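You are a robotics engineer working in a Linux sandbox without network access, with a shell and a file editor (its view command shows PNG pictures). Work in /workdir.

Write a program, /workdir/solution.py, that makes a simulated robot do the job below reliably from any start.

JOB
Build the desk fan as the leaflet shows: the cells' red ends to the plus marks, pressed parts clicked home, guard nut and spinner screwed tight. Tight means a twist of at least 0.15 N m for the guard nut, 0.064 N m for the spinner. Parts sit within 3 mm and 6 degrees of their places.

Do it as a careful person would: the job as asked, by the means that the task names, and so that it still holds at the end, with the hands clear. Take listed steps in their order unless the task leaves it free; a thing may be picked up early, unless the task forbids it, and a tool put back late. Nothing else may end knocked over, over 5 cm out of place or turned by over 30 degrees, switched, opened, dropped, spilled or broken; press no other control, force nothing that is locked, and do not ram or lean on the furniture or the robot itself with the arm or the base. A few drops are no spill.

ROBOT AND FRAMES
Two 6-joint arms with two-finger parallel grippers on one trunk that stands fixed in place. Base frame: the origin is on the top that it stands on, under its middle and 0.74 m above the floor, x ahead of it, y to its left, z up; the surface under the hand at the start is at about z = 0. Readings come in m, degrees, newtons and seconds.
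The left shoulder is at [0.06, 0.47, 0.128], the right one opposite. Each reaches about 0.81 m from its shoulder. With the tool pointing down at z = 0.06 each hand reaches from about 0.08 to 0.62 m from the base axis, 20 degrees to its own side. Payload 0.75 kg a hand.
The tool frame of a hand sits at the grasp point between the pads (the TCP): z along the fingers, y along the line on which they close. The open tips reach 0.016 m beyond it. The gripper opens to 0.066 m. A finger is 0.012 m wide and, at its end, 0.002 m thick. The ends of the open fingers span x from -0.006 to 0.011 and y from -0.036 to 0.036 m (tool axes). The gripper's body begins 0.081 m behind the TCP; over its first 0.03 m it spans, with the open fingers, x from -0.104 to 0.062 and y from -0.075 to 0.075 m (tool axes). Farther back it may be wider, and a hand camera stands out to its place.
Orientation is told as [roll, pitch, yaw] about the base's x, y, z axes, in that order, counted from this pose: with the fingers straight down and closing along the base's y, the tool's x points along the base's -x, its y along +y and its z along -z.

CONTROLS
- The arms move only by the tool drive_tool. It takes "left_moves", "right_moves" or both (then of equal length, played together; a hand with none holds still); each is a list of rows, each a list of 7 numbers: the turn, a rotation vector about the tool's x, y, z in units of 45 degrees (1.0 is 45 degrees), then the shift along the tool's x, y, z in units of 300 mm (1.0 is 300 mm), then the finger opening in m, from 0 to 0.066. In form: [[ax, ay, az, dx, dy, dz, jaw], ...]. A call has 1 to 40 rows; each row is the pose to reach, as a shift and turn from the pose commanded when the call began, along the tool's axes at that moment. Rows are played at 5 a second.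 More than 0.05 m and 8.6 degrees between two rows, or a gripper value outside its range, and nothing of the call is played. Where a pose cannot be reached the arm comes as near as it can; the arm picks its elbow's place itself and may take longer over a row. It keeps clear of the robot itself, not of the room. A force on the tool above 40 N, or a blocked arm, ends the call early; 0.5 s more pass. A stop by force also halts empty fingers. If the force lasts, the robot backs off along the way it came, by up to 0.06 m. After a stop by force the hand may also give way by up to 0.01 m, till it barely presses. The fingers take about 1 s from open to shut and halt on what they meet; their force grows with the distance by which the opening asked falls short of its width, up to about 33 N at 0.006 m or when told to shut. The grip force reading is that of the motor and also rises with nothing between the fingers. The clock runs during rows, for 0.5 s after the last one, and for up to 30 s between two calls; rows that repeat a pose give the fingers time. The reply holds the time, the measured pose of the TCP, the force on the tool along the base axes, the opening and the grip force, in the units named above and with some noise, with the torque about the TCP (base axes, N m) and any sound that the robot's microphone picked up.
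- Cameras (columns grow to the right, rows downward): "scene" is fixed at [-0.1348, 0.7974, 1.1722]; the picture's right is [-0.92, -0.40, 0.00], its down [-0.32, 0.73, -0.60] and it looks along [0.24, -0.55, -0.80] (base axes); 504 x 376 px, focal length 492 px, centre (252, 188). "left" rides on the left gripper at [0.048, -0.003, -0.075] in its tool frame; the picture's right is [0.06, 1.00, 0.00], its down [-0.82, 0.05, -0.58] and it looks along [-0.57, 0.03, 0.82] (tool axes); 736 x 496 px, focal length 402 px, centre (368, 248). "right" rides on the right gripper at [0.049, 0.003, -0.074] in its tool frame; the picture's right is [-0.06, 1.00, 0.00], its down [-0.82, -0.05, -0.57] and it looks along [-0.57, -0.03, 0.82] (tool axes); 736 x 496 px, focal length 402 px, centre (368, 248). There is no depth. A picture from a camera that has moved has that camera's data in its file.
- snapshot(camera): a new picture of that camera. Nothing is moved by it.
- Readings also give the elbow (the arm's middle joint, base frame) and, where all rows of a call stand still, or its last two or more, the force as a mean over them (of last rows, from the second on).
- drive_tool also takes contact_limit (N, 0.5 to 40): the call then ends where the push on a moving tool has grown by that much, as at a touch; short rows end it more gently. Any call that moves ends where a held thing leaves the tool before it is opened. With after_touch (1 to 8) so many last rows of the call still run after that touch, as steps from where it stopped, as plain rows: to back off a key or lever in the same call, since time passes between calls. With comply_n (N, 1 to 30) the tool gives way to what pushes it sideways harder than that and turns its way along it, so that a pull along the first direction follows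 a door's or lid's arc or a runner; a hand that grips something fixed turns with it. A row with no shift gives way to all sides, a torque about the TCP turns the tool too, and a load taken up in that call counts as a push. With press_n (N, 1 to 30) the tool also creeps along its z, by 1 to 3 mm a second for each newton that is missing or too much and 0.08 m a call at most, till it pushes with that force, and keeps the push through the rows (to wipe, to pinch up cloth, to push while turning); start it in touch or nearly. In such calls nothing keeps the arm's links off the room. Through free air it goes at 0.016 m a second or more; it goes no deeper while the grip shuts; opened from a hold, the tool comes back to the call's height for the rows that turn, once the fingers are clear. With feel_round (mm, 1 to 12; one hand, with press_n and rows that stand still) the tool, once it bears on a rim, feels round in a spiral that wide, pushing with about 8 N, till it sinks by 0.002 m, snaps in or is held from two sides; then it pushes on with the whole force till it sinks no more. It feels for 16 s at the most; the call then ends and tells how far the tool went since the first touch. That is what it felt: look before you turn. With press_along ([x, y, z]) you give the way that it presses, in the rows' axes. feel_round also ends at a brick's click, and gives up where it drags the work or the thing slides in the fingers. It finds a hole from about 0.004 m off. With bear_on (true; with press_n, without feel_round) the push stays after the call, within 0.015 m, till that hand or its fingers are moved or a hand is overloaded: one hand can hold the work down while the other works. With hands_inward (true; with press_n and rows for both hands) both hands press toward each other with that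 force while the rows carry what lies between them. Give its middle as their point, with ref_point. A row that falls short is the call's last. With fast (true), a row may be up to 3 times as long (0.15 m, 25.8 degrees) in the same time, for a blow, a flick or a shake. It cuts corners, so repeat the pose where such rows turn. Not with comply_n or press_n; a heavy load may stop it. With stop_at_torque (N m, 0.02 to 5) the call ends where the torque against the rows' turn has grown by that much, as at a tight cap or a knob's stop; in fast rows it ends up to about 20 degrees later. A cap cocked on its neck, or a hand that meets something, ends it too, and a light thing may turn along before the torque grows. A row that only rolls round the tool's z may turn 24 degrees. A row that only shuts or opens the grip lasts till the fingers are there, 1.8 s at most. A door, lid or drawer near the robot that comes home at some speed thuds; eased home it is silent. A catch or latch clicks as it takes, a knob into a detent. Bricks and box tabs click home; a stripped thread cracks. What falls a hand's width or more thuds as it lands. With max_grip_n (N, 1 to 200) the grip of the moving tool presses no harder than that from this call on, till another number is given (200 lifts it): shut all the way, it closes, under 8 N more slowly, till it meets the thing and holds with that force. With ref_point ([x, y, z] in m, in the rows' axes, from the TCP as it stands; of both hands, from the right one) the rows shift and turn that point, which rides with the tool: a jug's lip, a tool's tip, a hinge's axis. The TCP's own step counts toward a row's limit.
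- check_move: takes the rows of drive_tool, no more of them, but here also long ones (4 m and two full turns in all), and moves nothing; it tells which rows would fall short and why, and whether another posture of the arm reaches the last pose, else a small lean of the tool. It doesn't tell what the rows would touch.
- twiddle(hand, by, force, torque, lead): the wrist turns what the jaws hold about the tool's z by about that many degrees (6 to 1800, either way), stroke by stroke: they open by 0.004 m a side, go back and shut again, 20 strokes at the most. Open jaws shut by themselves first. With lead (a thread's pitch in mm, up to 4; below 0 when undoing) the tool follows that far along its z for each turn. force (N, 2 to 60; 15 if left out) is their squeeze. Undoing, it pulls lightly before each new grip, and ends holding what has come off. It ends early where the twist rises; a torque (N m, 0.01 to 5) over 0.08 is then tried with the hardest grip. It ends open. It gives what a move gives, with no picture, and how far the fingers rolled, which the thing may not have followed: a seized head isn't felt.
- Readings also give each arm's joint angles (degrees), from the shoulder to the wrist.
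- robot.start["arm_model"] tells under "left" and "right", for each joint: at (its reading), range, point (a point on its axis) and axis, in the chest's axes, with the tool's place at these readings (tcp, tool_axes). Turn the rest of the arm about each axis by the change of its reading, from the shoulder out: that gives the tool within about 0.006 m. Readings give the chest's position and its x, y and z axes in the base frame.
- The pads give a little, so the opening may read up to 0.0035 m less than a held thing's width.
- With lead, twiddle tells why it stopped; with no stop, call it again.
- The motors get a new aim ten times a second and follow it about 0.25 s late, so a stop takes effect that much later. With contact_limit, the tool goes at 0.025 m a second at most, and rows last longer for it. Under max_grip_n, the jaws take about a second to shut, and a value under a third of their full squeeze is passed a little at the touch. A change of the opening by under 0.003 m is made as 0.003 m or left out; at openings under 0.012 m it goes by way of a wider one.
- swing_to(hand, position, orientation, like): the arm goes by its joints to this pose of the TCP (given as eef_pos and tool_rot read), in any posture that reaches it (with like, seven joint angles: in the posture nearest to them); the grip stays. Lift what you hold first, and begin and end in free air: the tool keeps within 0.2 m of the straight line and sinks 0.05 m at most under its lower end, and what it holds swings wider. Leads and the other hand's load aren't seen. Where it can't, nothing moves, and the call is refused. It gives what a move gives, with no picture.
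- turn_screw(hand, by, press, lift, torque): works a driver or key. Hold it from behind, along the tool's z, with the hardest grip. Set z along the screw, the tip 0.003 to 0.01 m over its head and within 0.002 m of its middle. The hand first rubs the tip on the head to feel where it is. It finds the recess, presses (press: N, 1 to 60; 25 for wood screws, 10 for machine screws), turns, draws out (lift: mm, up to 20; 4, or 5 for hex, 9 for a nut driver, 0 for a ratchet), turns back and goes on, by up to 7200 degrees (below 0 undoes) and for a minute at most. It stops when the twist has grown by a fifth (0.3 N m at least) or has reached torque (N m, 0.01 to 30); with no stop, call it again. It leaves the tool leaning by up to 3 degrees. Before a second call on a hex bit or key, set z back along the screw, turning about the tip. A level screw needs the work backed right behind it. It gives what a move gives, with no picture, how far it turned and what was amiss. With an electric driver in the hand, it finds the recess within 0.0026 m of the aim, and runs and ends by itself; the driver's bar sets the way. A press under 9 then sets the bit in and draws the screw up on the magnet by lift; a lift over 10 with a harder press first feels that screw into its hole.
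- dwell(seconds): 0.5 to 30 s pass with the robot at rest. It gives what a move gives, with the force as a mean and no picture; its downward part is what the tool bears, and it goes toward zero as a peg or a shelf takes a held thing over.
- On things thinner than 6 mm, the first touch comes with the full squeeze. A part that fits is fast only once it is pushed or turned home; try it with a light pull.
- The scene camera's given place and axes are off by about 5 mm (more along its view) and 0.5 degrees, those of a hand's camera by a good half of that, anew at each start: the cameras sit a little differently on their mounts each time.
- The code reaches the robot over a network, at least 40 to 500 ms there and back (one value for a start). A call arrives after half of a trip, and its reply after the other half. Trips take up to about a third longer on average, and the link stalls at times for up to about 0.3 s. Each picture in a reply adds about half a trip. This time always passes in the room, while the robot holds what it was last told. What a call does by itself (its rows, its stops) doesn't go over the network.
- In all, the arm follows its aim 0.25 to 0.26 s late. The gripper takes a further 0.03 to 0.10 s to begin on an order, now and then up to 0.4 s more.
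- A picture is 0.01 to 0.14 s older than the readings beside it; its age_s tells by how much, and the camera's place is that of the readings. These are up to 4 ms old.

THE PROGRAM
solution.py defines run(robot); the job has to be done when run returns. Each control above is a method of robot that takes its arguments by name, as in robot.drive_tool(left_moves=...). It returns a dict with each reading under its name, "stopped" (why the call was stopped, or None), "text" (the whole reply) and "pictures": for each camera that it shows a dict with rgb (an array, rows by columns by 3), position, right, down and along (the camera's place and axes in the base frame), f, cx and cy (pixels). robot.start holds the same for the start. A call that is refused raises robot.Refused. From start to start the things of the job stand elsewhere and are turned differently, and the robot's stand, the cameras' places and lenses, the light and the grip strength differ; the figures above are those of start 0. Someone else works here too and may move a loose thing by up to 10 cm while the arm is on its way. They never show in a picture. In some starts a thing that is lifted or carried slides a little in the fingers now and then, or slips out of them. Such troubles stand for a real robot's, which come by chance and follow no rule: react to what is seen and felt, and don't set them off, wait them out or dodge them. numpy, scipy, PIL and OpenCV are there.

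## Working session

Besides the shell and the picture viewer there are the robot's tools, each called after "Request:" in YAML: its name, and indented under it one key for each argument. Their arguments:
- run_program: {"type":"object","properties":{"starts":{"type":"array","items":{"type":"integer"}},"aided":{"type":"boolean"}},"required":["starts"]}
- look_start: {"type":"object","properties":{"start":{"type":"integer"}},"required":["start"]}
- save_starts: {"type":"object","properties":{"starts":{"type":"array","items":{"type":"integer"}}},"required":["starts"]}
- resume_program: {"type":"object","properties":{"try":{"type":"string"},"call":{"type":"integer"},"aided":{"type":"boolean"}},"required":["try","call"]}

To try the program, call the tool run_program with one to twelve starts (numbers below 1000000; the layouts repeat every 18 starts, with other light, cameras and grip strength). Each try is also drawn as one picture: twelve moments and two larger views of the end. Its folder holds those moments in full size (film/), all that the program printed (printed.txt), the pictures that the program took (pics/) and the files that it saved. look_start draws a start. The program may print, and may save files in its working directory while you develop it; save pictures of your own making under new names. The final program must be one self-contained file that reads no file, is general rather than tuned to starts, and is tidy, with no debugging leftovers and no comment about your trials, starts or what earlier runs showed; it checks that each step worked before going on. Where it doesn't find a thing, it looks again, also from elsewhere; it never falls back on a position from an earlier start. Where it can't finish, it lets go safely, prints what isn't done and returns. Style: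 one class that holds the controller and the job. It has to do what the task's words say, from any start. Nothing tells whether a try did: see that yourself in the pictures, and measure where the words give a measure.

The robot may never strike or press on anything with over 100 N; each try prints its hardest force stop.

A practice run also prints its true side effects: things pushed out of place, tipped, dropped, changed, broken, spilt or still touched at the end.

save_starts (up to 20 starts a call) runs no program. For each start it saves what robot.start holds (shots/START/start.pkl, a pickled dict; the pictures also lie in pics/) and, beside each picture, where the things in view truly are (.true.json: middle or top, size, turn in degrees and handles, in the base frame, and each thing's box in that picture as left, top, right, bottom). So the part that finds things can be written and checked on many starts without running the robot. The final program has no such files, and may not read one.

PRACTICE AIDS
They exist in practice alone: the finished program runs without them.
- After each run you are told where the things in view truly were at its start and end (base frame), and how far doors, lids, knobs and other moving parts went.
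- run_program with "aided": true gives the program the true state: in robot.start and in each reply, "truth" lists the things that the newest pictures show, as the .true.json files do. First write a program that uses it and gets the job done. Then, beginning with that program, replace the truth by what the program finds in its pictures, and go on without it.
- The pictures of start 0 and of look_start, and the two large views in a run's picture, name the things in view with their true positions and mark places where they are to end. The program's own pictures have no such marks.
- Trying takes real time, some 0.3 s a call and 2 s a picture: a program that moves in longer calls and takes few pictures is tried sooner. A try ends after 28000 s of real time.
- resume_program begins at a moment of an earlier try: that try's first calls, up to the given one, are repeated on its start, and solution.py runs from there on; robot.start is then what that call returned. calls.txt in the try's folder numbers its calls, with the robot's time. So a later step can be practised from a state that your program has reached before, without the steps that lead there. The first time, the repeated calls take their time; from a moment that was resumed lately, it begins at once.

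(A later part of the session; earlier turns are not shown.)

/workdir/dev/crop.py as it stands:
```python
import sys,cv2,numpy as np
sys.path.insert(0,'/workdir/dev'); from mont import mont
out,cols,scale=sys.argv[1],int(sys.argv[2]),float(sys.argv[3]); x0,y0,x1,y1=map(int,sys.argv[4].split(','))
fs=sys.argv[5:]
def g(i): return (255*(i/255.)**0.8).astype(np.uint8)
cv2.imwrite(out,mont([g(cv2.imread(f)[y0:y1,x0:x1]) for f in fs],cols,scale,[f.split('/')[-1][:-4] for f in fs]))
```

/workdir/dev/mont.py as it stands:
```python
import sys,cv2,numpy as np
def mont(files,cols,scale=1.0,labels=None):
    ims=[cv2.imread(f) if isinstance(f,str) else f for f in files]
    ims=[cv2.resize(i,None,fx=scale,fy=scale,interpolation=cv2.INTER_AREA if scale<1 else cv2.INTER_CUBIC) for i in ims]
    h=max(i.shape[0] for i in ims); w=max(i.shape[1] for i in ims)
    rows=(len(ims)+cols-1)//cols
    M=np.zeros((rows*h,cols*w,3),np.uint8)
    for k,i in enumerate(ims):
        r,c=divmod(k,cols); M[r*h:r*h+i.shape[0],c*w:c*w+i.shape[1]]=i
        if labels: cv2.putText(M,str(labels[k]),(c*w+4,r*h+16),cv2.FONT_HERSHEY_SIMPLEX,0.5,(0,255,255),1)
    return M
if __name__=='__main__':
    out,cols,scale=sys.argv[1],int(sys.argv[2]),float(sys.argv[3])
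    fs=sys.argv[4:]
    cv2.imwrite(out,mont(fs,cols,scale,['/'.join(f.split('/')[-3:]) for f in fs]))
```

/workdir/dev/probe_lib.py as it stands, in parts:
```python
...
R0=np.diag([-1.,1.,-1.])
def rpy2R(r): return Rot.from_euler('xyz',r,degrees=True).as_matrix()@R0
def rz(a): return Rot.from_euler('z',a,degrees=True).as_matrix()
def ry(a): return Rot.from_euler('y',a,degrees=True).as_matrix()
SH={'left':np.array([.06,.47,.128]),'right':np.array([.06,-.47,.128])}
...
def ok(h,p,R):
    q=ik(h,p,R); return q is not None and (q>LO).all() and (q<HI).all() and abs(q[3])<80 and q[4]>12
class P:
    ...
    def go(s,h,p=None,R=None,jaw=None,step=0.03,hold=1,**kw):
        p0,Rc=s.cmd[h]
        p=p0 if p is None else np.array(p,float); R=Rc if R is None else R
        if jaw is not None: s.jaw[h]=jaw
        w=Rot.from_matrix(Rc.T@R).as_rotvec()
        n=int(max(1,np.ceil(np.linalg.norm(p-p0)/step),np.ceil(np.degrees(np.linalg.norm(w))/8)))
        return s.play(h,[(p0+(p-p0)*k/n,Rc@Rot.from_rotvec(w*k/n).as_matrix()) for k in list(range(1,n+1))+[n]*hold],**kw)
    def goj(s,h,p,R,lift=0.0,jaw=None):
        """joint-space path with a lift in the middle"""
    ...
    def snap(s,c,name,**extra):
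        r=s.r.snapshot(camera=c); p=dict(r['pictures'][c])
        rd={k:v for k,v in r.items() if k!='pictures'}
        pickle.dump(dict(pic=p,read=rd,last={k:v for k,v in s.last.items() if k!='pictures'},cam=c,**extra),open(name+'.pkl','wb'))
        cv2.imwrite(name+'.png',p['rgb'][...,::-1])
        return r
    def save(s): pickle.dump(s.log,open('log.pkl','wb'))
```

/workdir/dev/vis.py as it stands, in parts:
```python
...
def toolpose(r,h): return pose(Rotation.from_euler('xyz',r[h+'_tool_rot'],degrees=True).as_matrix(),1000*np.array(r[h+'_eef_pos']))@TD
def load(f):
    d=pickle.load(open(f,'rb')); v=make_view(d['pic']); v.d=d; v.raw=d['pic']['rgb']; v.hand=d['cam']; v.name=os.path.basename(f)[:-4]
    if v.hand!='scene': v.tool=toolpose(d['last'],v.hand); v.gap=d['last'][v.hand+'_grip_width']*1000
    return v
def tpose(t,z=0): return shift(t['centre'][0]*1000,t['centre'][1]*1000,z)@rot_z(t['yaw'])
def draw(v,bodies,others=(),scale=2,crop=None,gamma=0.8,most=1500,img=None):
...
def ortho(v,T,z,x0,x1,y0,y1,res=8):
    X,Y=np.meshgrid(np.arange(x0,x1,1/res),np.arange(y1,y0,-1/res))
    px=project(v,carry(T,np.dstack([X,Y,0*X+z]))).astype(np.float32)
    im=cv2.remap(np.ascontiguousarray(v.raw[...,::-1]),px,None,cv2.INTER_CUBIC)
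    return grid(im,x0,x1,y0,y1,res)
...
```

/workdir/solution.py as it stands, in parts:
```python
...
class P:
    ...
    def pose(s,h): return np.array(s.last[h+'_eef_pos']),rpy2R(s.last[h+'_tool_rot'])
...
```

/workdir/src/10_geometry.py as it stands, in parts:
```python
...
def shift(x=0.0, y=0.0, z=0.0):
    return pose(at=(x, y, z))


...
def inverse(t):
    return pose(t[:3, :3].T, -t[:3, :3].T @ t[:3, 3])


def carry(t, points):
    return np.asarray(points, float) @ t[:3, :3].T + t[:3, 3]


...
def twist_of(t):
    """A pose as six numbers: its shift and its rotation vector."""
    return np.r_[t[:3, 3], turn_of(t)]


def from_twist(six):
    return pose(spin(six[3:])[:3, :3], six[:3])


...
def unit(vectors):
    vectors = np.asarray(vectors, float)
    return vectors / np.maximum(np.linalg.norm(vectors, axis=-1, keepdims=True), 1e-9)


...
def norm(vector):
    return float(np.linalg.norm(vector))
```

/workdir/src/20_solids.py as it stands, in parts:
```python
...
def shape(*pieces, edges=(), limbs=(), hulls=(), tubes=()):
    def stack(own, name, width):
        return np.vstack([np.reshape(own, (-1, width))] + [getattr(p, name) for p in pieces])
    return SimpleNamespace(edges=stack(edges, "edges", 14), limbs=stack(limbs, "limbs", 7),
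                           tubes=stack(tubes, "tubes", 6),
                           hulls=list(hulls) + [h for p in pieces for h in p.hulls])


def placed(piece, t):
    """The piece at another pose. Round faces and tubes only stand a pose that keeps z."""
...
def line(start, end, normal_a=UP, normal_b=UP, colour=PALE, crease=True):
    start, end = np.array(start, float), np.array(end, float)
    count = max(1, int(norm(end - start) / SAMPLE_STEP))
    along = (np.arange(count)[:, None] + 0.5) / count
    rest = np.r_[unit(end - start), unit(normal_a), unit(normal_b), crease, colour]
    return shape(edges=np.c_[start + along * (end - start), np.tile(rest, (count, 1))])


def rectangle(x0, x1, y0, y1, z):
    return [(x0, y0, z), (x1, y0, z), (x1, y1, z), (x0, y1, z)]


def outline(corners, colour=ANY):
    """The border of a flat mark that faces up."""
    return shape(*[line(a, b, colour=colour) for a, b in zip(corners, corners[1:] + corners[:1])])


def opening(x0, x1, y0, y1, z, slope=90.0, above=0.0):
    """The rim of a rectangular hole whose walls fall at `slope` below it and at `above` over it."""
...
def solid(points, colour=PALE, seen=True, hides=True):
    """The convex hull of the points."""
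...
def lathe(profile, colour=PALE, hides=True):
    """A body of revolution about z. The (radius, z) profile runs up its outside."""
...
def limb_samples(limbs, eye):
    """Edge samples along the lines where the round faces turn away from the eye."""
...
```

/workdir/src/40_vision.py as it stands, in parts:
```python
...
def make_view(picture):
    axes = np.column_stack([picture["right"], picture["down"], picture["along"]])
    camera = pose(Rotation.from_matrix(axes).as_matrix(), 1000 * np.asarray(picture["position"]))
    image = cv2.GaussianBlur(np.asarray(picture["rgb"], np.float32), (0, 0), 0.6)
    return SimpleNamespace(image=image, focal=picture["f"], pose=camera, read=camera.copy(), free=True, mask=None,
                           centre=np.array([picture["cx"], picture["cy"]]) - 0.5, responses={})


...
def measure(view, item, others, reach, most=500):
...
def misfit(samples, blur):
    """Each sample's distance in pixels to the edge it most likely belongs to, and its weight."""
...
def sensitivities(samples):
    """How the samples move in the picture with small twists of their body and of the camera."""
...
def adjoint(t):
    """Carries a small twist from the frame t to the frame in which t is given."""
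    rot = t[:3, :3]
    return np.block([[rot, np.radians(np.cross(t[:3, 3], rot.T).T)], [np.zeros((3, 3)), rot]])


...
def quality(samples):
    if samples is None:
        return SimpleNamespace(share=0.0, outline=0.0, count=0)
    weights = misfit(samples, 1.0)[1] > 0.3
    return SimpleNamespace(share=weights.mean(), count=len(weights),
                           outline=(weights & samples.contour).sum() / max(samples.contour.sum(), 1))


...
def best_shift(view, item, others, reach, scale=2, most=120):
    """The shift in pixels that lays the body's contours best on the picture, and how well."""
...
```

View /workdir/dev/m2.png

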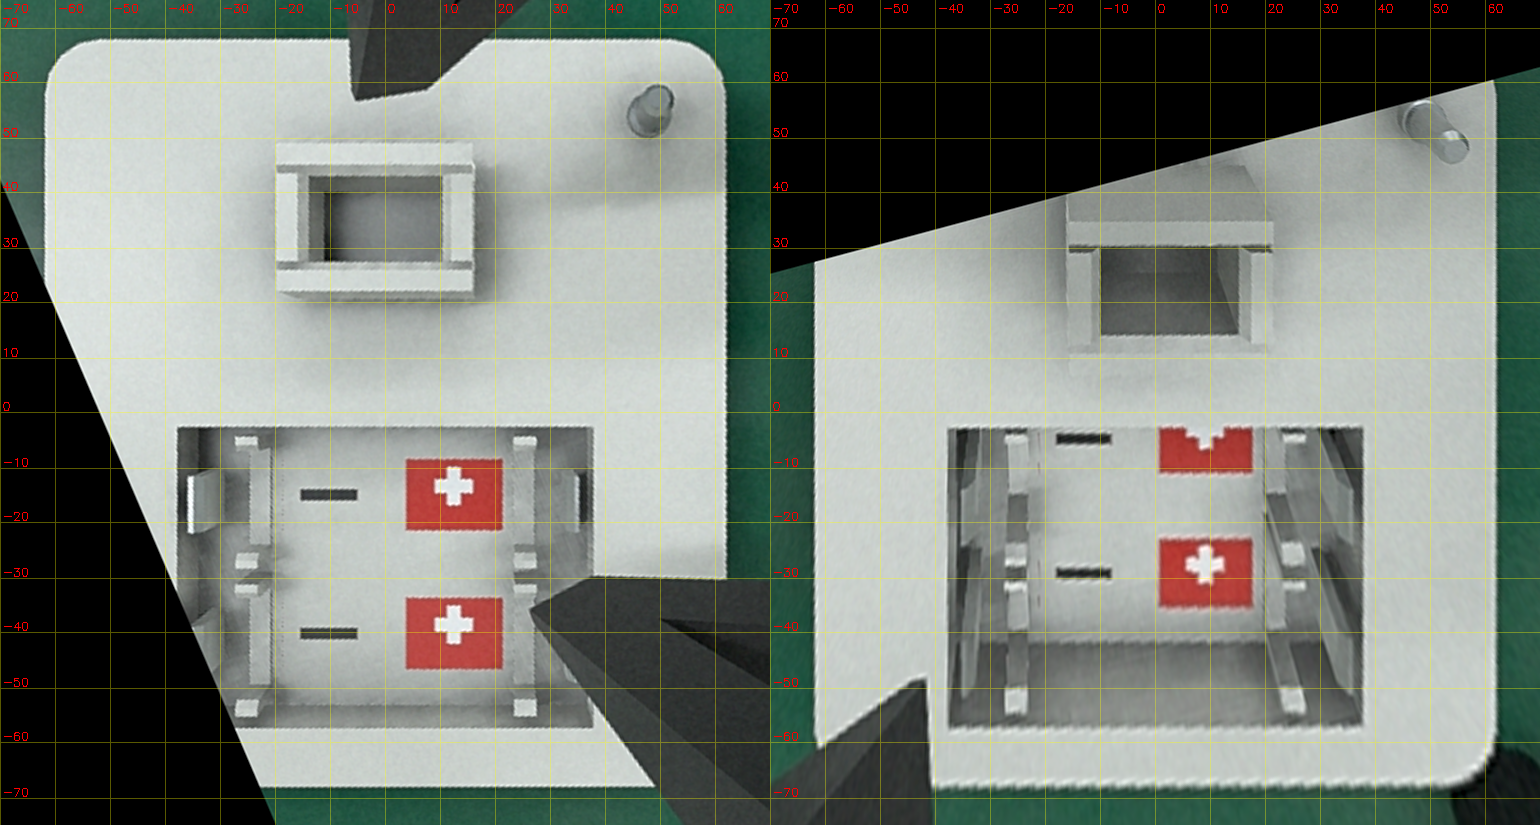

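```bash
cd /workdir/dev; ls ../runs/004_start4/a*.png | wc -l; cat > t2.py <<'E'
from vis import *
ims=[]
for f in ['003_start4/long_cell_0','004_start4/a063']:
    v=load(f'/workdir/runs/{f}.pkl'); print(v.gap, inverse(v.tool)@v.read)
    im=(255*np.clip(cv2.GaussianBlur(v.raw,(0,0),0.7)[...,::-1]/110.,0,1)**0.7).astype(np.uint8)[130:]
    im=cv2.resize(im,None,fx=2,fy=2,interpolation=cv2.INTER_CUBIC)
    for x in range(0,736,50): cv2.line(im,(2*x,0),(2*x,8),(0,0,255)); cv2.putText(im,str(x),(2*x,20),0,0.4,(0,0,255))
    for y in range(150,496,50): cv2.line(im,(0,2*(y-130)),(8,2*(y-130)),(0,0,255)); cv2.putText(im,str(y),(10,2*(y-130)),0,0.4,(0,0,255))
    ims.append(im)
cv2.imwrite('m1.png',mont(ims,1))
E
python3 t2.py
```

```text
95
65.9 [[  0.06  -0.82  -0.57  47.85]
 [  1.     0.05   0.04  -2.85]
 [ -0.    -0.58   0.82 -74.48]
 [  0.     0.     0.     1.  ]]
0.0 [[  0.06  -0.82  -0.57  47.29]
 [  1.     0.05   0.03  -2.69]
 [  0.    -0.58   0.82 -74.56]
 [  0.     0.     0.     1.  ]]
```

View /workdir/dev/m1.png

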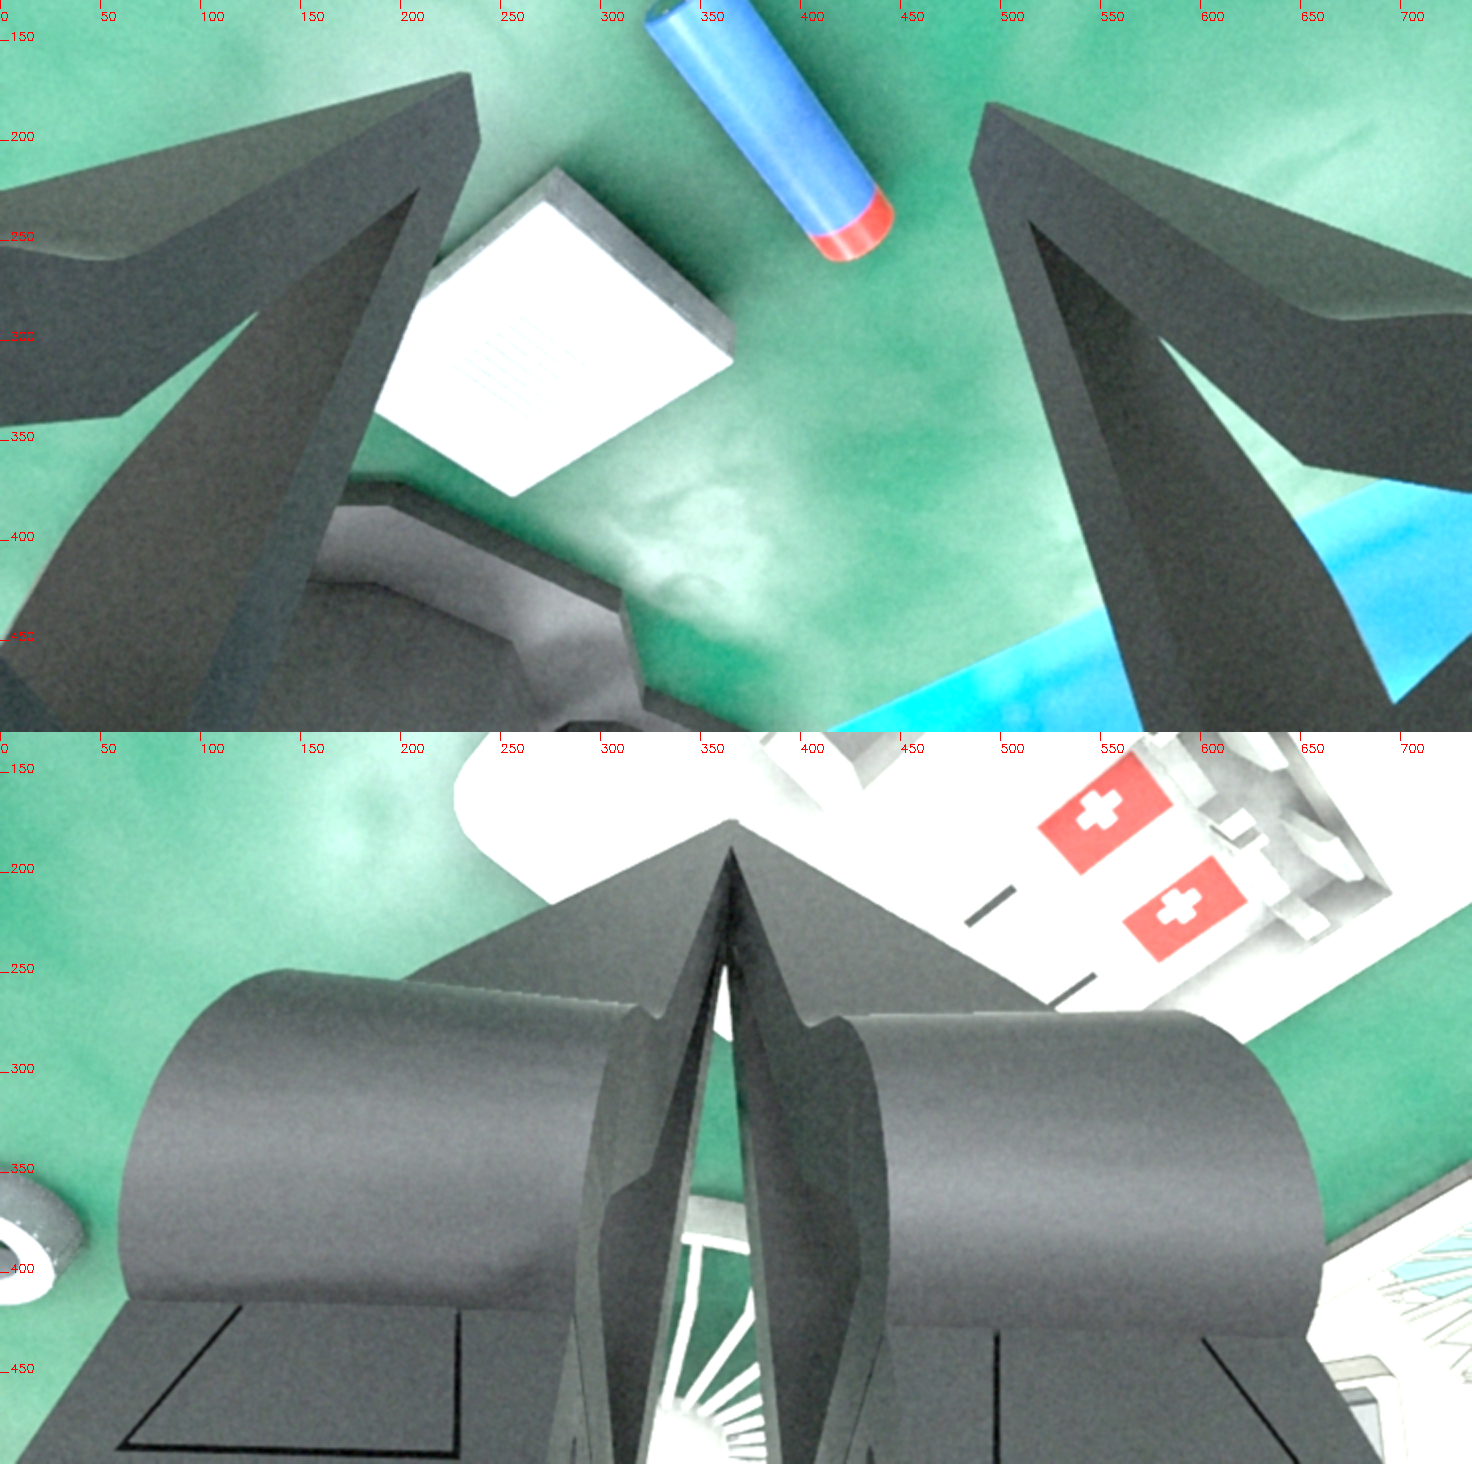

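```bash
cd /workdir; cat dev/probe_lib.py > solution.py; cat >> solution.py <<'E'
def run(robot):
    s=P(robot); s.verbose=False
    T={t['name']:t for t in robot.start['truth']}
    home={'left':np.array([0.25,0.45,0.25]),'right':np.array([0.25,-0.45,0.25])}
    for h in home: s.goj(h,home[h],rpy2R([0,0,0]))
    rng=np.random.default_rng(0)
    def views(h,n,vs):
        t=T[n]; n=n.replace(' ','_'); c=np.array(t['centre']); top=t['foot_top_z'][1]
        az=np.degrees(np.arctan2(*(c-SH[h])[1::-1])); k=0
        for pitch,dy,d,up in vs:
            R=rz(az+dy)@ry(pitch)@R0
            look=R@np.array([-.57,0,.82]); upv=-R@np.array([-.82,0,-.57])
            for tr in range(30):
                cam=np.array([c[0],c[1],top*0.7])-look*d-upv*d*up
                p=cam-R@np.array([.048,0,-.075])
                if p[2]>max(top+0.035,0.065): break
                d+=0.005
            if not ok(h,p,R) or np.hypot(*(p-SH[h])[:2])<0.2: continue
            body=[p+R@np.array([x,y,z]) for x in(-.104,.062) for y in(-.075,.075) for z in(-.081,-.13)]
            if any(b[2]<0.10 or (b[0]>0.47+0.7*b[2] and abs(b[1]-0.05)<0.26) or np.hypot(b[0],b[1])<0.09 for b in body): continue
            s.goj(h,p,R,lift=0.03 if k else 0.08); s.go(h,hold=2)
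            s.snap(h,f'{n}_{h}_{k}',thing=t); k+=1
        print(n,h,k)
        p,R=s.cmd[h]
        if ok(h,p+[0,0,.08],R): s.go(h,p+[0,0,.08])
        s.goj(h,home[h],rpy2R([0,0,0]))
    for h in ('left','right'):
        views(h,'weighted foot',[(rng.uniform(-35,30),rng.uniform(-150,150),rng.uniform(.15,.3),rng.uniform(0,.25)) for i in range(26)])
    if 'speed knob' in T: views('left','speed knob',[(p,d,.115,.1) for p,d in [(0,-90),(0,0),(0,90),(30,0),(-30,60),(-30,0),(-30,-60)]])
    for h in home:
        s.goj(h,home[h]+[0.1,0,-0.1],rpy2R([0,0,0]))
        for g in (66,50,35,20,10):
            s.go(h,jaw=g/1000,hold=5); s.snap(h,f'fing_{h}_{g}')
        s.go(h,jaw=0.066,hold=5); s.goj(h,home[h],rpy2R([0,0,0]))
    s.goj('right',[0.25,-0.06,0.16],rz(60)@R0,jaw=0.04)
    R=rz(-75)@ry(-45)@R0
    s.goj('left',np.array([0.25,-0.06,0.17])-(R@np.array([-.57,0,.82]))*0.24-R@np.array([.048,0,-.075]),R)
    for y in (105,60,15,-30,-75):
        s.goj('right',[0.25,-0.06,0.16],rz(y)@R0); s.snap('left',f'grip_{y}')
    s.save()
E
```

```text
(no output)
```

Request:
run_program:
  starts: [2,3]
  aided: true

```text
start 2: the program ran to its end; ended at 306 s after 171 calls; force stops 0; side effects: none; picture: runs/005_start2/film.png
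truly, at the start (base frame, m): weighted foot middle [0.243, 0.025, 0.017], turned 66.0 degrees; back guard middle [0.415, 0.205, 0.022], turned -90.0 degrees; three-blade propeller middle [0.542, 0.433, 0.01], turned 103.0 degrees; front guard middle [0.398, -0.169, 0.021], turned -87.0 degrees; long cell middle [0.21, 0.385, 0.009], turned 10.0 degrees; long cell middle [0.341, 0.364, 0.009], turned 178.0 degrees; battery lid middle [0.125, 0.17, 0.009], turned 4.0 degrees; speed knob middle [0.445, 0.352, 0.007], turned -139.0 degrees; yoke middle [0.426, 0.071, 0.029], turned 157.0 degrees; motor pod middle [0.338, -0.326, 0.044], turned 0.0 degrees; guard nut middle [0.392, -0.402, 0.006], turned 171.0 degrees; spinner middle [0.529, -0.3, 0.008], turned 127.0 degrees; centre cap middle [0.523, -0.403, 0.005], turned 89.0 degrees; long cell rest middle [0.275, 0.155, 0.004], turned -90.0 degrees; desk fan leaflet middle [0.589, 0.02, 0.133], turned -90.0 degrees; yoke rest middle [0.275, -0.115, 0.006], turned -90.0 degrees
truly, at the end (base frame, m): weighted foot middle [0.243, 0.025, 0.017], turned 66.0 degrees; back guard middle [0.415, 0.205, 0.022], turned -90.0 degrees; three-blade propeller middle [0.542, 0.433, 0.01], turned 103.0 degrees; front guard middle [0.398, -0.169, 0.021], turned -87.0 degrees; long cell middle [0.21, 0.385, 0.009], turned 10.0 degrees; long cell middle [0.341, 0.364, 0.009], turned 178.0 degrees; battery lid middle [0.125, 0.17, 0.009], turned 4.0 degrees; speed knob middle [0.445, 0.352, 0.007], turned -139.0 degrees; yoke middle [0.426, 0.071, 0.029], turned 157.0 degrees; motor pod middle [0.338, -0.326, 0.044], turned 0.0 degrees; guard nut middle [0.392, -0.402, 0.006], turned 171.0 degrees; spinner middle [0.529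, -0.3, 0.008], turned 127.0 degrees; rim clip middle [0.269, -0.21, 0.007], turned -166.0 degrees; rim clip middle [0.2, -0.215, 0.007], turned -107.0 degrees; centre cap middle [0.523, -0.403, 0.005], turned 89.0 degrees; yoke rest middle [0.275, -0.115, 0.006], turned -90.0 degrees
weighted_foot left 17
weighted_foot right 18
speed_knob left 6

start 3: the program ran to its end; ended at 267 s after 138 calls; force stops 0; side effects: none; picture: runs/005_start3/film.png
truly, at the start (base frame, m): weighted foot middle [0.242, 0.069, 0.017], turned 125.0 degrees; back guard middle [0.412, 0.263, 0.022], turned -89.0 degrees; three-blade propeller middle [0.436, 0.449, 0.01], turned 33.0 degrees; front guard middle [0.402, -0.126, 0.021], turned -90.0 degrees; long cell middle [0.065, 0.123, 0.009], turned 89.0 degrees; long cell middle [0.175, 0.224, 0.009], turned -67.0 degrees; battery lid middle [0.078, 0.275, 0.009], turned -35.0 degrees; speed knob middle [0.217, 0.358, 0.007], turned -47.0 degrees; yoke middle [0.229, -0.326, 0.029], turned -77.0 degrees; motor pod middle [0.44, 0.107, 0.044], turned -73.0 degrees; guard nut middle [0.069, -0.15, 0.006], turned -21.0 degrees; spinner middle [0.169, -0.052, 0.008], turned 101.0 degrees; rim clip middle [0.399, -0.268, 0.007], turned -111.0 degrees; centre cap middle [0.259, -0.171, 0.005], turned 85.0 degrees; yoke rest middle [0.275, -0.065, 0.006], turned -90.0 degrees; long cell rest middle [0.284, 0.211, 0.004], turned -85.0 degrees
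truly, at the end (base frame, m): weighted foot middle [0.242, 0.069, 0.017], turned 125.0 degrees; back guard middle [0.412, 0.263, 0.022], turned -89.0 degrees; three-blade propeller middle [0.436, 0.449, 0.01], turned 33.0 degrees; front guard middle [0.402, -0.126, 0.021], turned -90.0 degrees; long cell middle [0.065, 0.123, 0.009], turned 89.0 degrees; long cell middle [0.175, 0.224, 0.009], turned -67.0 degrees; battery lid middle [0.078, 0.275, 0.009], turned -35.0 degrees; yoke middle [0.229, -0.326, 0.029], turned -77.0 degrees; motor pod middle [0.44, 0.107, 0.044], turned -73.0 degrees; guard nut middle [0.069, -0.15, 0.006], turned -21.0 degrees; spinner middle [0.169, -0.052, 0.008], turned 101.0 degrees; rim clip middle [0.245, -0.234, 0.007], turned 103.0 degrees; rim clip middle [0.399, -0.268, 0.007], turned -111.0 degrees; centre cap middle [0.259, -0.171, 0.005], turned 85.0 degrees; yoke rest middle [0.275, -0.065, 0.006], turned -90.0 degrees; long cell rest middle [0.284, 0.211, 0.004], turned -85.0 degrees
weighted_foot left 20
weighted_foot right 10
speed_knob left 0
```

```bash
cd /workdir; for d in runs/005*; do stat -c '%y %n' $d/solution.py $d/printed.txt $d/film.png; done; cd runs/005_start2; python3 ../../dev/crop.py ../../dev/m1.png 3 1.0 130,0,610,496 grip_{105,60,15,-30,-75}.png speed_knob_left_1.png
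```

```text
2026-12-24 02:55:45.163074318 +0000 runs/005_start2/solution.py
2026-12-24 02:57:45.585826896 +0000 runs/005_start2/printed.txt
1970-01-01 00:00:00.000000000 +0000 runs/005_start2/film.png
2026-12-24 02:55:44.991980075 +0000 runs/005_start3/solution.py
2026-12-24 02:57:26.073827773 +0000 runs/005_start3/printed.txt
1970-01-01 00:00:00.000000000 +0000 runs/005_start3/film.png
```

View /workdir/dev/m1.png

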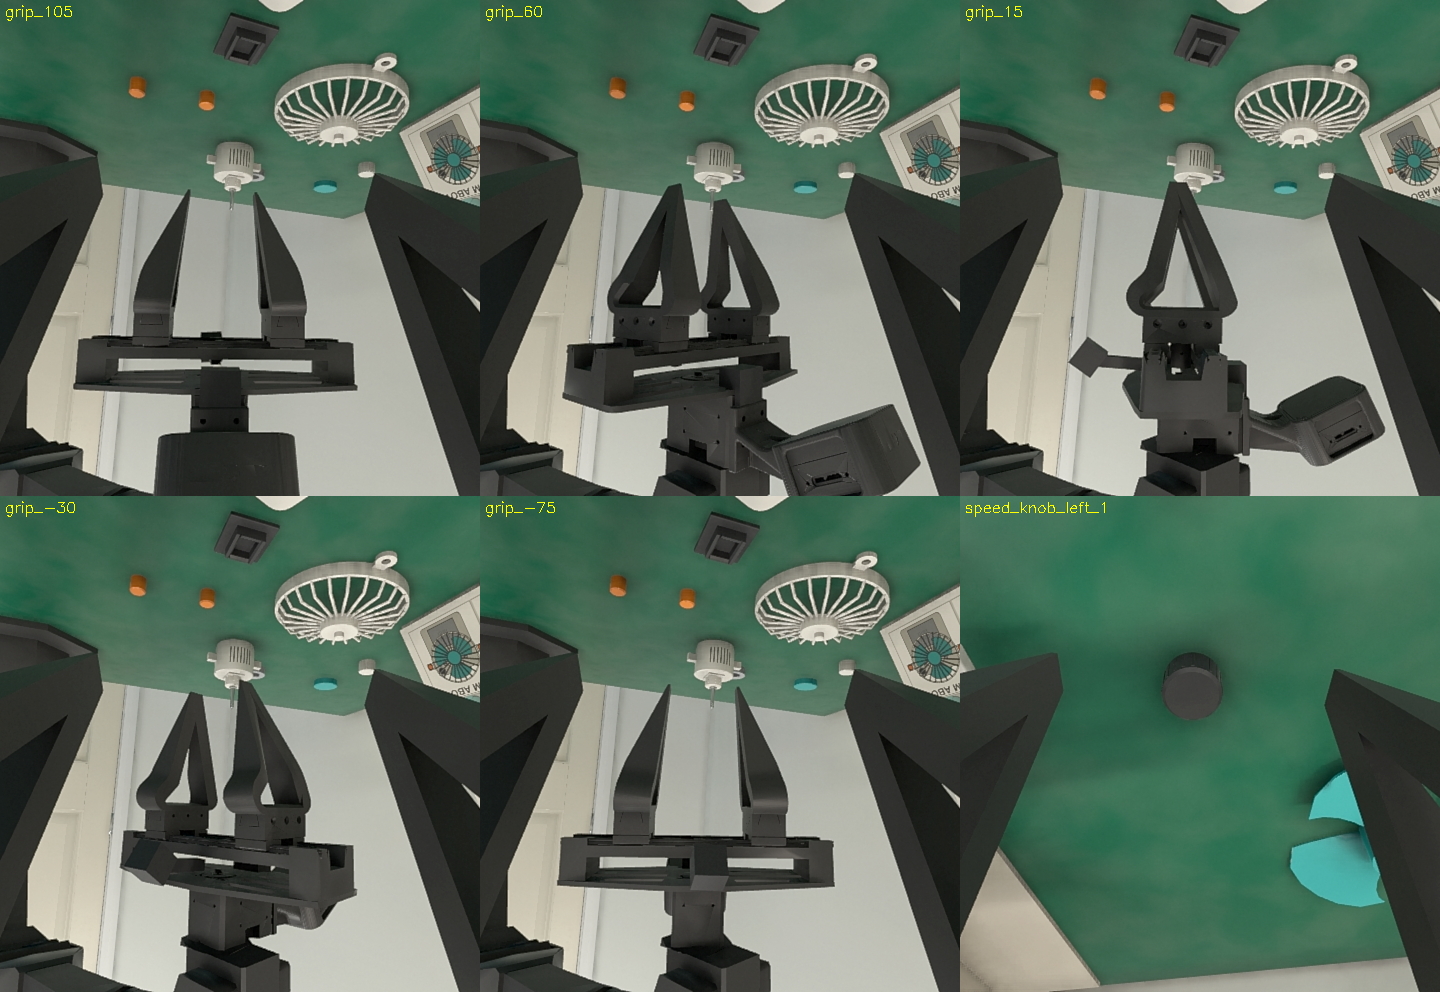

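```bash
cd /workdir/dev
cat > pfit.py <<'E'
from vis import *
from scipy.spatial import cKDTree
def all_rows(sh,eye): return np.vstack([sh.edges,limb_samples(sh.limbs,eye)])
def feat(r): 
    return np.c_[r[:,:3],4*(r[:,6:9]+r[:,9:12]),4*np.abs(r[:,3:6]),3*np.abs(r[:,6:9]-r[:,9:12]),10*r[:,13]]
def pfit(pairs,ties,P,names,others=lambda v:[],reaches=(4,3,2,2),most=900,sig=1.0,extra=None,verbose=True):
    """bodies have .make(P)->shape. names: params to fit."""
    nodes=[n for p in pairs for n in p]+[n for t in ties for n in(t.first,t.second) if n is not None]
    free=list({id(n):n for n in nodes if n.free}.values())
    slot={id(n):slice(6*k,6*k+6) for k,n in enumerate(free)}; N=6*len(free); P0=dict(P)
    bodies=list({id(b):b for _,b in pairs}.values())
    for reach in reaches:
        makers={b.make for b in bodies}
        base={m:m(P) for m in makers}
        pert={m:[m({**P,n:P[n]+0.1}) for n in names] for m in makers}
        for b in bodies: b.shape=base[b.make]
        found=[]
        for v,b in pairs:
            s=measure(v,b,[bb for vv,bb in pairs if vv is v]+others(v),reach,most)
            if s is None: continue
            eye=carry(inverse(b.pose),v.pose[:3,3]); r0=all_rows(b.shape,eye)[s.index]; s.D=np.zeros((len(names),len(r0),3))
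            for k,sh in enumerate(pert[b.make]):
                if sh.edges.shape==b.shape.edges.shape and np.array_equal(sh.edges,b.shape.edges) and np.array_equal(sh.limbs,b.shape.limbs): continue
                r1=all_rows(sh,eye); j=cKDTree(feat(r1)).query(feat(r0))[1]
                d=r1[j,:3]-r0[:,:3]; t=unit(r0[:,3:6]+r1[j,3:6]*np.sign((r0[:,3:6]*r1[j,3:6]).sum(1))[:,None]); d-=t*(d*t).sum(1)[:,None]
                d[np.linalg.norm(d,axis=1)>0.35]=0
                s.D[k]=d/0.1
            found.append(s)
        for blur in np.maximum(reach*np.array([.6,.45,.3,.25,.2]),0.6):
            M=1e-4*np.eye(N+len(names)); V=np.zeros(N+len(names))
            for s in found:
                g,w=misfit(s,blur); sc=np.sqrt(w)/(1+1.5*blur); jb,jc=sensitivities(s)
                cols=[];idx=[]
                for node,j in((s.body,jb),(s.view,jc)):
                    if id(node) in slot: cols.append(j); idx+=list(range(slot[id(node)].start,slot[id(node)].stop))
                cols.append(np.einsum('kni,ni->nk',s.D,jb[:,:3])); idx+=list(range(N,N+len(names)))
                J=np.hstack(cols)*sc[:,None]; M[np.ix_(idx,idx)]+=J.T@J; V[idx]+=J.T@(g*sc)
            for t in ties:
                between=(t.second.pose if t.first is None else inverse(t.first.pose)@t.second.pose)@t.about
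                g=-twist_of(inverse(t.expected@t.about)@between)/t.sigmas; cols=[];idx=[]
                for node,j in((t.second,adjoint(inverse(t.about))),(t.first,-adjoint(inverse(between)))):
                    if id(node) in slot: cols.append(j/t.sigmas[:,None]); idx+=list(range(slot[id(node)].start,slot[id(node)].stop))
                if cols: J=np.hstack(cols); M[np.ix_(idx,idx)]+=J.T@J; V[idx]+=J.T@g
            for k,n in enumerate(names): M[N+k,N+k]+=1/sig**2; V[N+k]+=(P0[n]-P[n])/sig**2
            d=np.linalg.solve(M,V)
            for n in free: n.pose=n.pose@from_twist(d[slot[id(n)]])
            for k,n in enumerate(names): P[n]+=d[N+k]
            for s in found: s.points=s.points+np.einsum('kni,k->ni',s.D,d[N:])
    for b in bodies: b.shape=b.make(P)
    C=np.sqrt(np.diag(np.linalg.inv(M)))[N:]
    if verbose:
        print(', '.join(f'{n}={P[n]:.2f}'+(f'(±{c:.1f})' if c>0.15 else '') for n,c in zip(names,C)))
        print('share',np.round([quality(s).share for s in found],2),'rms',np.round(np.sqrt(np.mean(np.concatenate([misfit(s,1)[0][misfit(s,1)[1]>.3]**2 for s in found]))),2))
    return found
def mbody(make,P,t,free=True):
    b=body(make(P),t,free); b.make=make; return b
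def nominal_mount(start,h):
    return inverse(toolpose(start,h))@make_view(start['pictures'][h]).read
E
cat > t3.py <<'E'
from pfit import *
for i in (0,1,2,3,4):
    s=pickle.load(open(f'../shots/{i}/start.pkl','rb'))
    print([twist_of(nominal_mount(s,h)) for h in('left','right')])
P=dict(tw=5,tt=1.5,xa=-20,xb=20,yi=3.5,yo=16,y0=0.0)
def finger(P,s):
    y=lambda a,b:sorted((s*a,s*b))
    f=solid(rectangle(-P['tw'],P['tw'],*y(P['y0'],P['tt']),16)+rectangle(P['xa'],P['xb'],*y(P['yi'],P['yo']),-30),DARK)
    e=f.edges; f.edges=e[(e[:,2]>-20)]; f.edges[:,12]=0
    return f
mk={s:(lambda P,s=s:finger(P,s)) for s in(1,-1)}
pairs=[];ties=[];groups=[]
for st in(2,3):
    S=pickle.load(open(f'../shots/{st}/start.pkl','rb'))
    for h in('left','right'):
        M=nominal_mount(S,h); first=None
        for g in(66,50,35,20):
            v=load(f'../runs/005_start{st}/fing_{h}_{g}.pkl'); v.pose=M.copy(); v.nom=M
            bs=[mbody(mk[s],P,shift(0,s*v.gap/2,0),False) for s in(1,-1)]
            if first is None:
                first=v; groups.append(v); ties.append(tie(None,v,M,[4,4,4,.3,.3,.3]))
                px,sc=best_shift(v,bs[0],[],30); px2,_=best_shift(v,bs[1],[],30); 
                v.pose=v.pose@shift(*(-(px+px2)/2/4))
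            else: v.pose=first.pose.copy(); ties.append(tie(first,v,np.eye(4),[.005]*6))
            v.bs=bs; pairs+=[(v,b) for b in bs]
pfit(pairs,ties,P,list(P),reaches=(20,16,12,8,5,3,2,2),sig=3)
for v in groups: print(v.name,twist_of(inverse(v.nom)@v.pose),v.pose[:3,3])
cv2.imwrite('m1.png',mont([draw(v,v.bs,scale=1,crop=(0,130,736,430),gamma=.6) for v,b in pairs[0:8:2]],2))
E
python3 t3.py
```

```text
[array([ 46.83,  -3.07, -74.2 , -28.07, -26.43,  83.68]), array([ 48.58,   2.88, -72.87, -26.79, -28.52,  90.16])]
[array([ 47.85,  -2.59, -74.62, -27.96, -26.51,  83.59]), array([ 48.35,   2.82, -74.49, -26.8 , -28.54,  90.19])]
[array([ 48.01,  -3.1 , -74.3 , -28.08, -26.49,  83.51]), array([ 48.04,   2.68, -74.2 , -26.84, -28.61,  90.1 ])]
[array([ 47.52,  -3.72, -74.31, -28.02, -26.46,  83.58]), array([ 47.74,   2.26, -74.2 , -26.84, -28.6 ,  90.14])]
[array([ 47.32,  -3.12, -74.31, -28.1 , -26.35,  83.62]), array([ 47.35,   2.86, -74.41, -26.81, -28.53,  90.13])]
tw=5.02, tt=1.79(±0.4), xa=-21.13(±0.5), xb=14.49(±0.3), yi=4.50, yo=21.64(±0.7), y0=-0.02
share [0.94 0.82 0.68 0.85 0.59 0.91 0.34 0.75 1.   1.   0.99 0.99 0.99 1.   0.95 1.   0.69 0.94 0.64 0.75 0.67 0.77 0.66 0.76 0.97 1.   0.97 0.84 0.99 0.72 0.89 0.4 ] rms 0.21
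fing_left_66 [ 0.75  2.9   2.83 -0.05 -0.06  0.04] [ 44.07  -2.12 -73.65]
fing_right_66 [ 0.42  6.24  3.62 -0.17 -0.25  0.23] [ 40.84   2.68 -74.83]
fing_left_66 [-1.11  2.92  2.44 -0.09  0.14 -0.09] [ 43.67  -4.6  -73.99]
fing_right_66 [ 0.33  5.29  2.5   0.07 -0.13  0.21] [ 41.97   2.25 -75.2 ]
```

View /workdir/dev/m1.png

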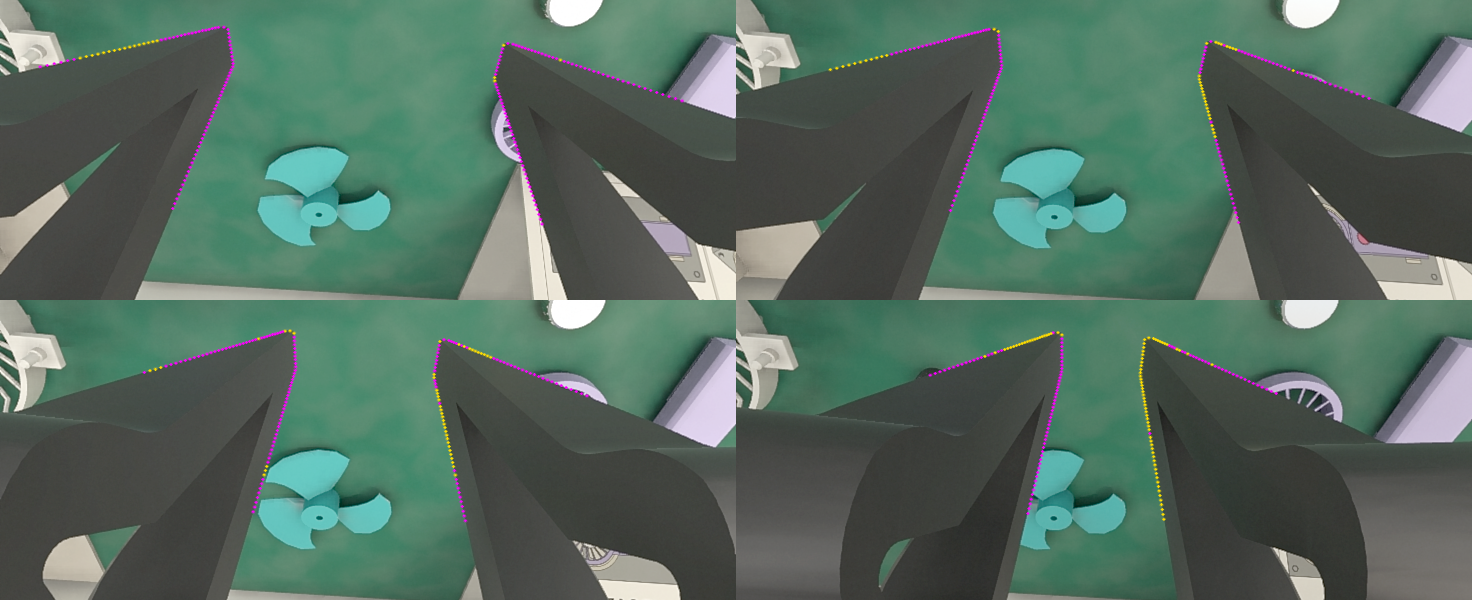

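```bash
cd /workdir/dev; cat > models.py <<'E'
from pfit import *
def rr(a,b,r,z,n=6):
    return [(sx*(a-r+r*np.cos(t)),sy*(b-r+r*np.sin(t)),z) for sx in(1,-1) for sy in(1,-1) for t in np.linspace(0,np.pi/2,n)]
def fingers(gap):
    out=[]
    for s in(1,-1):
        y=lambda a,b:sorted((s*(gap/2+a),s*(gap/2+b)))
        out.append(solid(rectangle(-5,5,*y(0,1.8),16)+rectangle(-26,17.5,*y(5.9,27),-44),DARK))
        out.append(solid(rectangle(-26,17,*y(5,26),-33)+rectangle(-28,28,*y(5,26),-44)+rectangle(-28,28,*y(5,26),-75),DARK,seen=False))
    return shape(*out)
CAM={('4','left'):(44,-3,-74),('4','right'):(44,3,-74)}
def darkmask(v):
    im=cv2.GaussianBlur(v.image,(0,0),1.5); m=((im.max(2)<75)&(im[...,1]-im[...,0]<16)).astype(np.uint8)
    m[:140]=0
    n,l=cv2.connectedComponents(cv2.morphologyEx(m,cv2.MORPH_OPEN,np.ones((5,5))))
    keep=np.isin(l,[k for k in set(l[200:,0])|set(l[200:,-1])|set(l[-1]) if k])
    v.mask=cv2.dilate(keep.astype(np.uint8),np.ones((9,9)))
PF=dict(top=18,r=12,bx=38,by0=-57.3,by1=-2.7,fl=3,sy=34,sx=16.2,sw=12.2,st=34,ix=11.2,iy=7.2,ch=1.2,px=48,py=54,pr=3,pz=30,cr=4.3,cz=21,mx0=2,mx1=21,my=7,cy=14,cc=-30,nx0=-20,nx1=-9,ny=1)
def foot(P):
    p=SimpleNamespace(**P)
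    plate=solid(rr(62,68,p.r,0)+rr(62,68,p.r,p.top),hides=False)
    walls=[box(*b,0,p.top,seen=False) for b in((-62,-p.bx,-58,58),(p.bx,62,-58,58),(-52,52,-68,p.by0),(-52,52,p.by1,68))]
    marks=[outline(rectangle(a,b,p.cc+s*p.cy-w,p.cc+s*p.cy+w,p.fl)) for s in(1,-1) for a,b,w in((p.mx0,p.mx1,p.my),(p.nx0,p.nx1,p.ny))]
    sock=shape(box(-p.sx,p.sx,-p.sw,p.sw,p.top,p.st,hides=False),opening(-p.ix,p.ix,-p.iy,p.iy,p.st-p.ch,90,50),
        *[box(*b,p.top,p.st-1,seen=False) for b in((-p.sx,-p.ix,-p.sw,p.sw),(p.ix,p.sx,-p.sw,p.sw),(-p.sx,p.sx,-p.sw,-p.iy),(-p.sx,p.sx,p.iy,p.sw))])
    pin=lathe([(0,p.top),(p.cr,p.top),(p.cr,p.cz),(p.pr,p.cz),(p.pr,p.pz),(0,p.pz)],ANY)
    return shape(plate,*walls,opening(-p.bx,p.bx,p.by0,p.by1,p.top),*marks,placed(sock,shift(0,p.sy)),placed(pin,shift(p.px,p.py)))
def settle(v,b,reach=60):
    px,sc=best_shift(v,b,[],reach); aim(v,carry(b.pose,(0,0,10)),px)
    return fit([(v,b)],[tie(None,v,v.read,[10]*3+[3]*3)],reaches=(16,10,6,3))[0]
E
cat > t4.py <<'E'
from models import *
pairs=[];ties=[]
for f in sorted(glob.glob('../runs/003_start4/weighted_foot_*.pkl'))+sorted(glob.glob('../runs/005_start*/weighted_foot_*.pkl')):
    v=load(f); darkmask(v); b=mbody(foot,PF,tpose(v.d['thing']),False); q=settle(v,b)
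    if q.share>0.45 and norm(v.pose[:3,3]-b.pose[:3,3])<235: pairs.append((v,b)); ties.append(tie(None,v,v.read,[10]*3+[4]*3))
print(len(pairs))
pfit(pairs,ties,PF,list(PF),reaches=(6,4,3,3,2,2),sig=2)
pickle.dump({v.name+str(v.d['thing']['yaw']):v.pose for v,b in pairs},open('footposes.pkl','wb'))
pairs.sort(key=lambda p:norm(p[0].pose[:3,3]-p[1].pose[:3,3]))
cv2.imwrite('m1.png',mont([draw(v,[b],scale=760,crop='auto') for v,b in pairs[:8:2]],2))
E
time python3 t4.py
```

```text
37
top=17.50, r=10.27, bx=37.82, by0=-57.28, by1=-2.57, fl=6.60, sy=32.98, sx=16.22, sw=12.24, st=31.38, ix=11.16, iy=7.19, ch=1.52, px=47.92, py=53.96, pr=2.78, pz=26.54(±0.2), cr=4.11, cz=17.73(±0.2), mx0=2.61, mx1=21.33, my=6.88, cy=13.48, cc=-29.93, nx0=-17.93, nx1=-6.93, ny=1.05
share [0.96 0.96 0.99 0.97 0.98 0.97 0.98 0.93 0.96 0.96 0.98 0.98 0.98 0.99 0.99 0.97 0.97 1.   1.   1.   0.99 0.98 0.95 0.96 0.99 0.96 0.96 0.97 0.98 0.96 0.99 0.97 0.96 0.7  0.95 1.   0.98] rms 0.21
real	0m26.576s
user	0m27.938s
sys	0m0.707s
```

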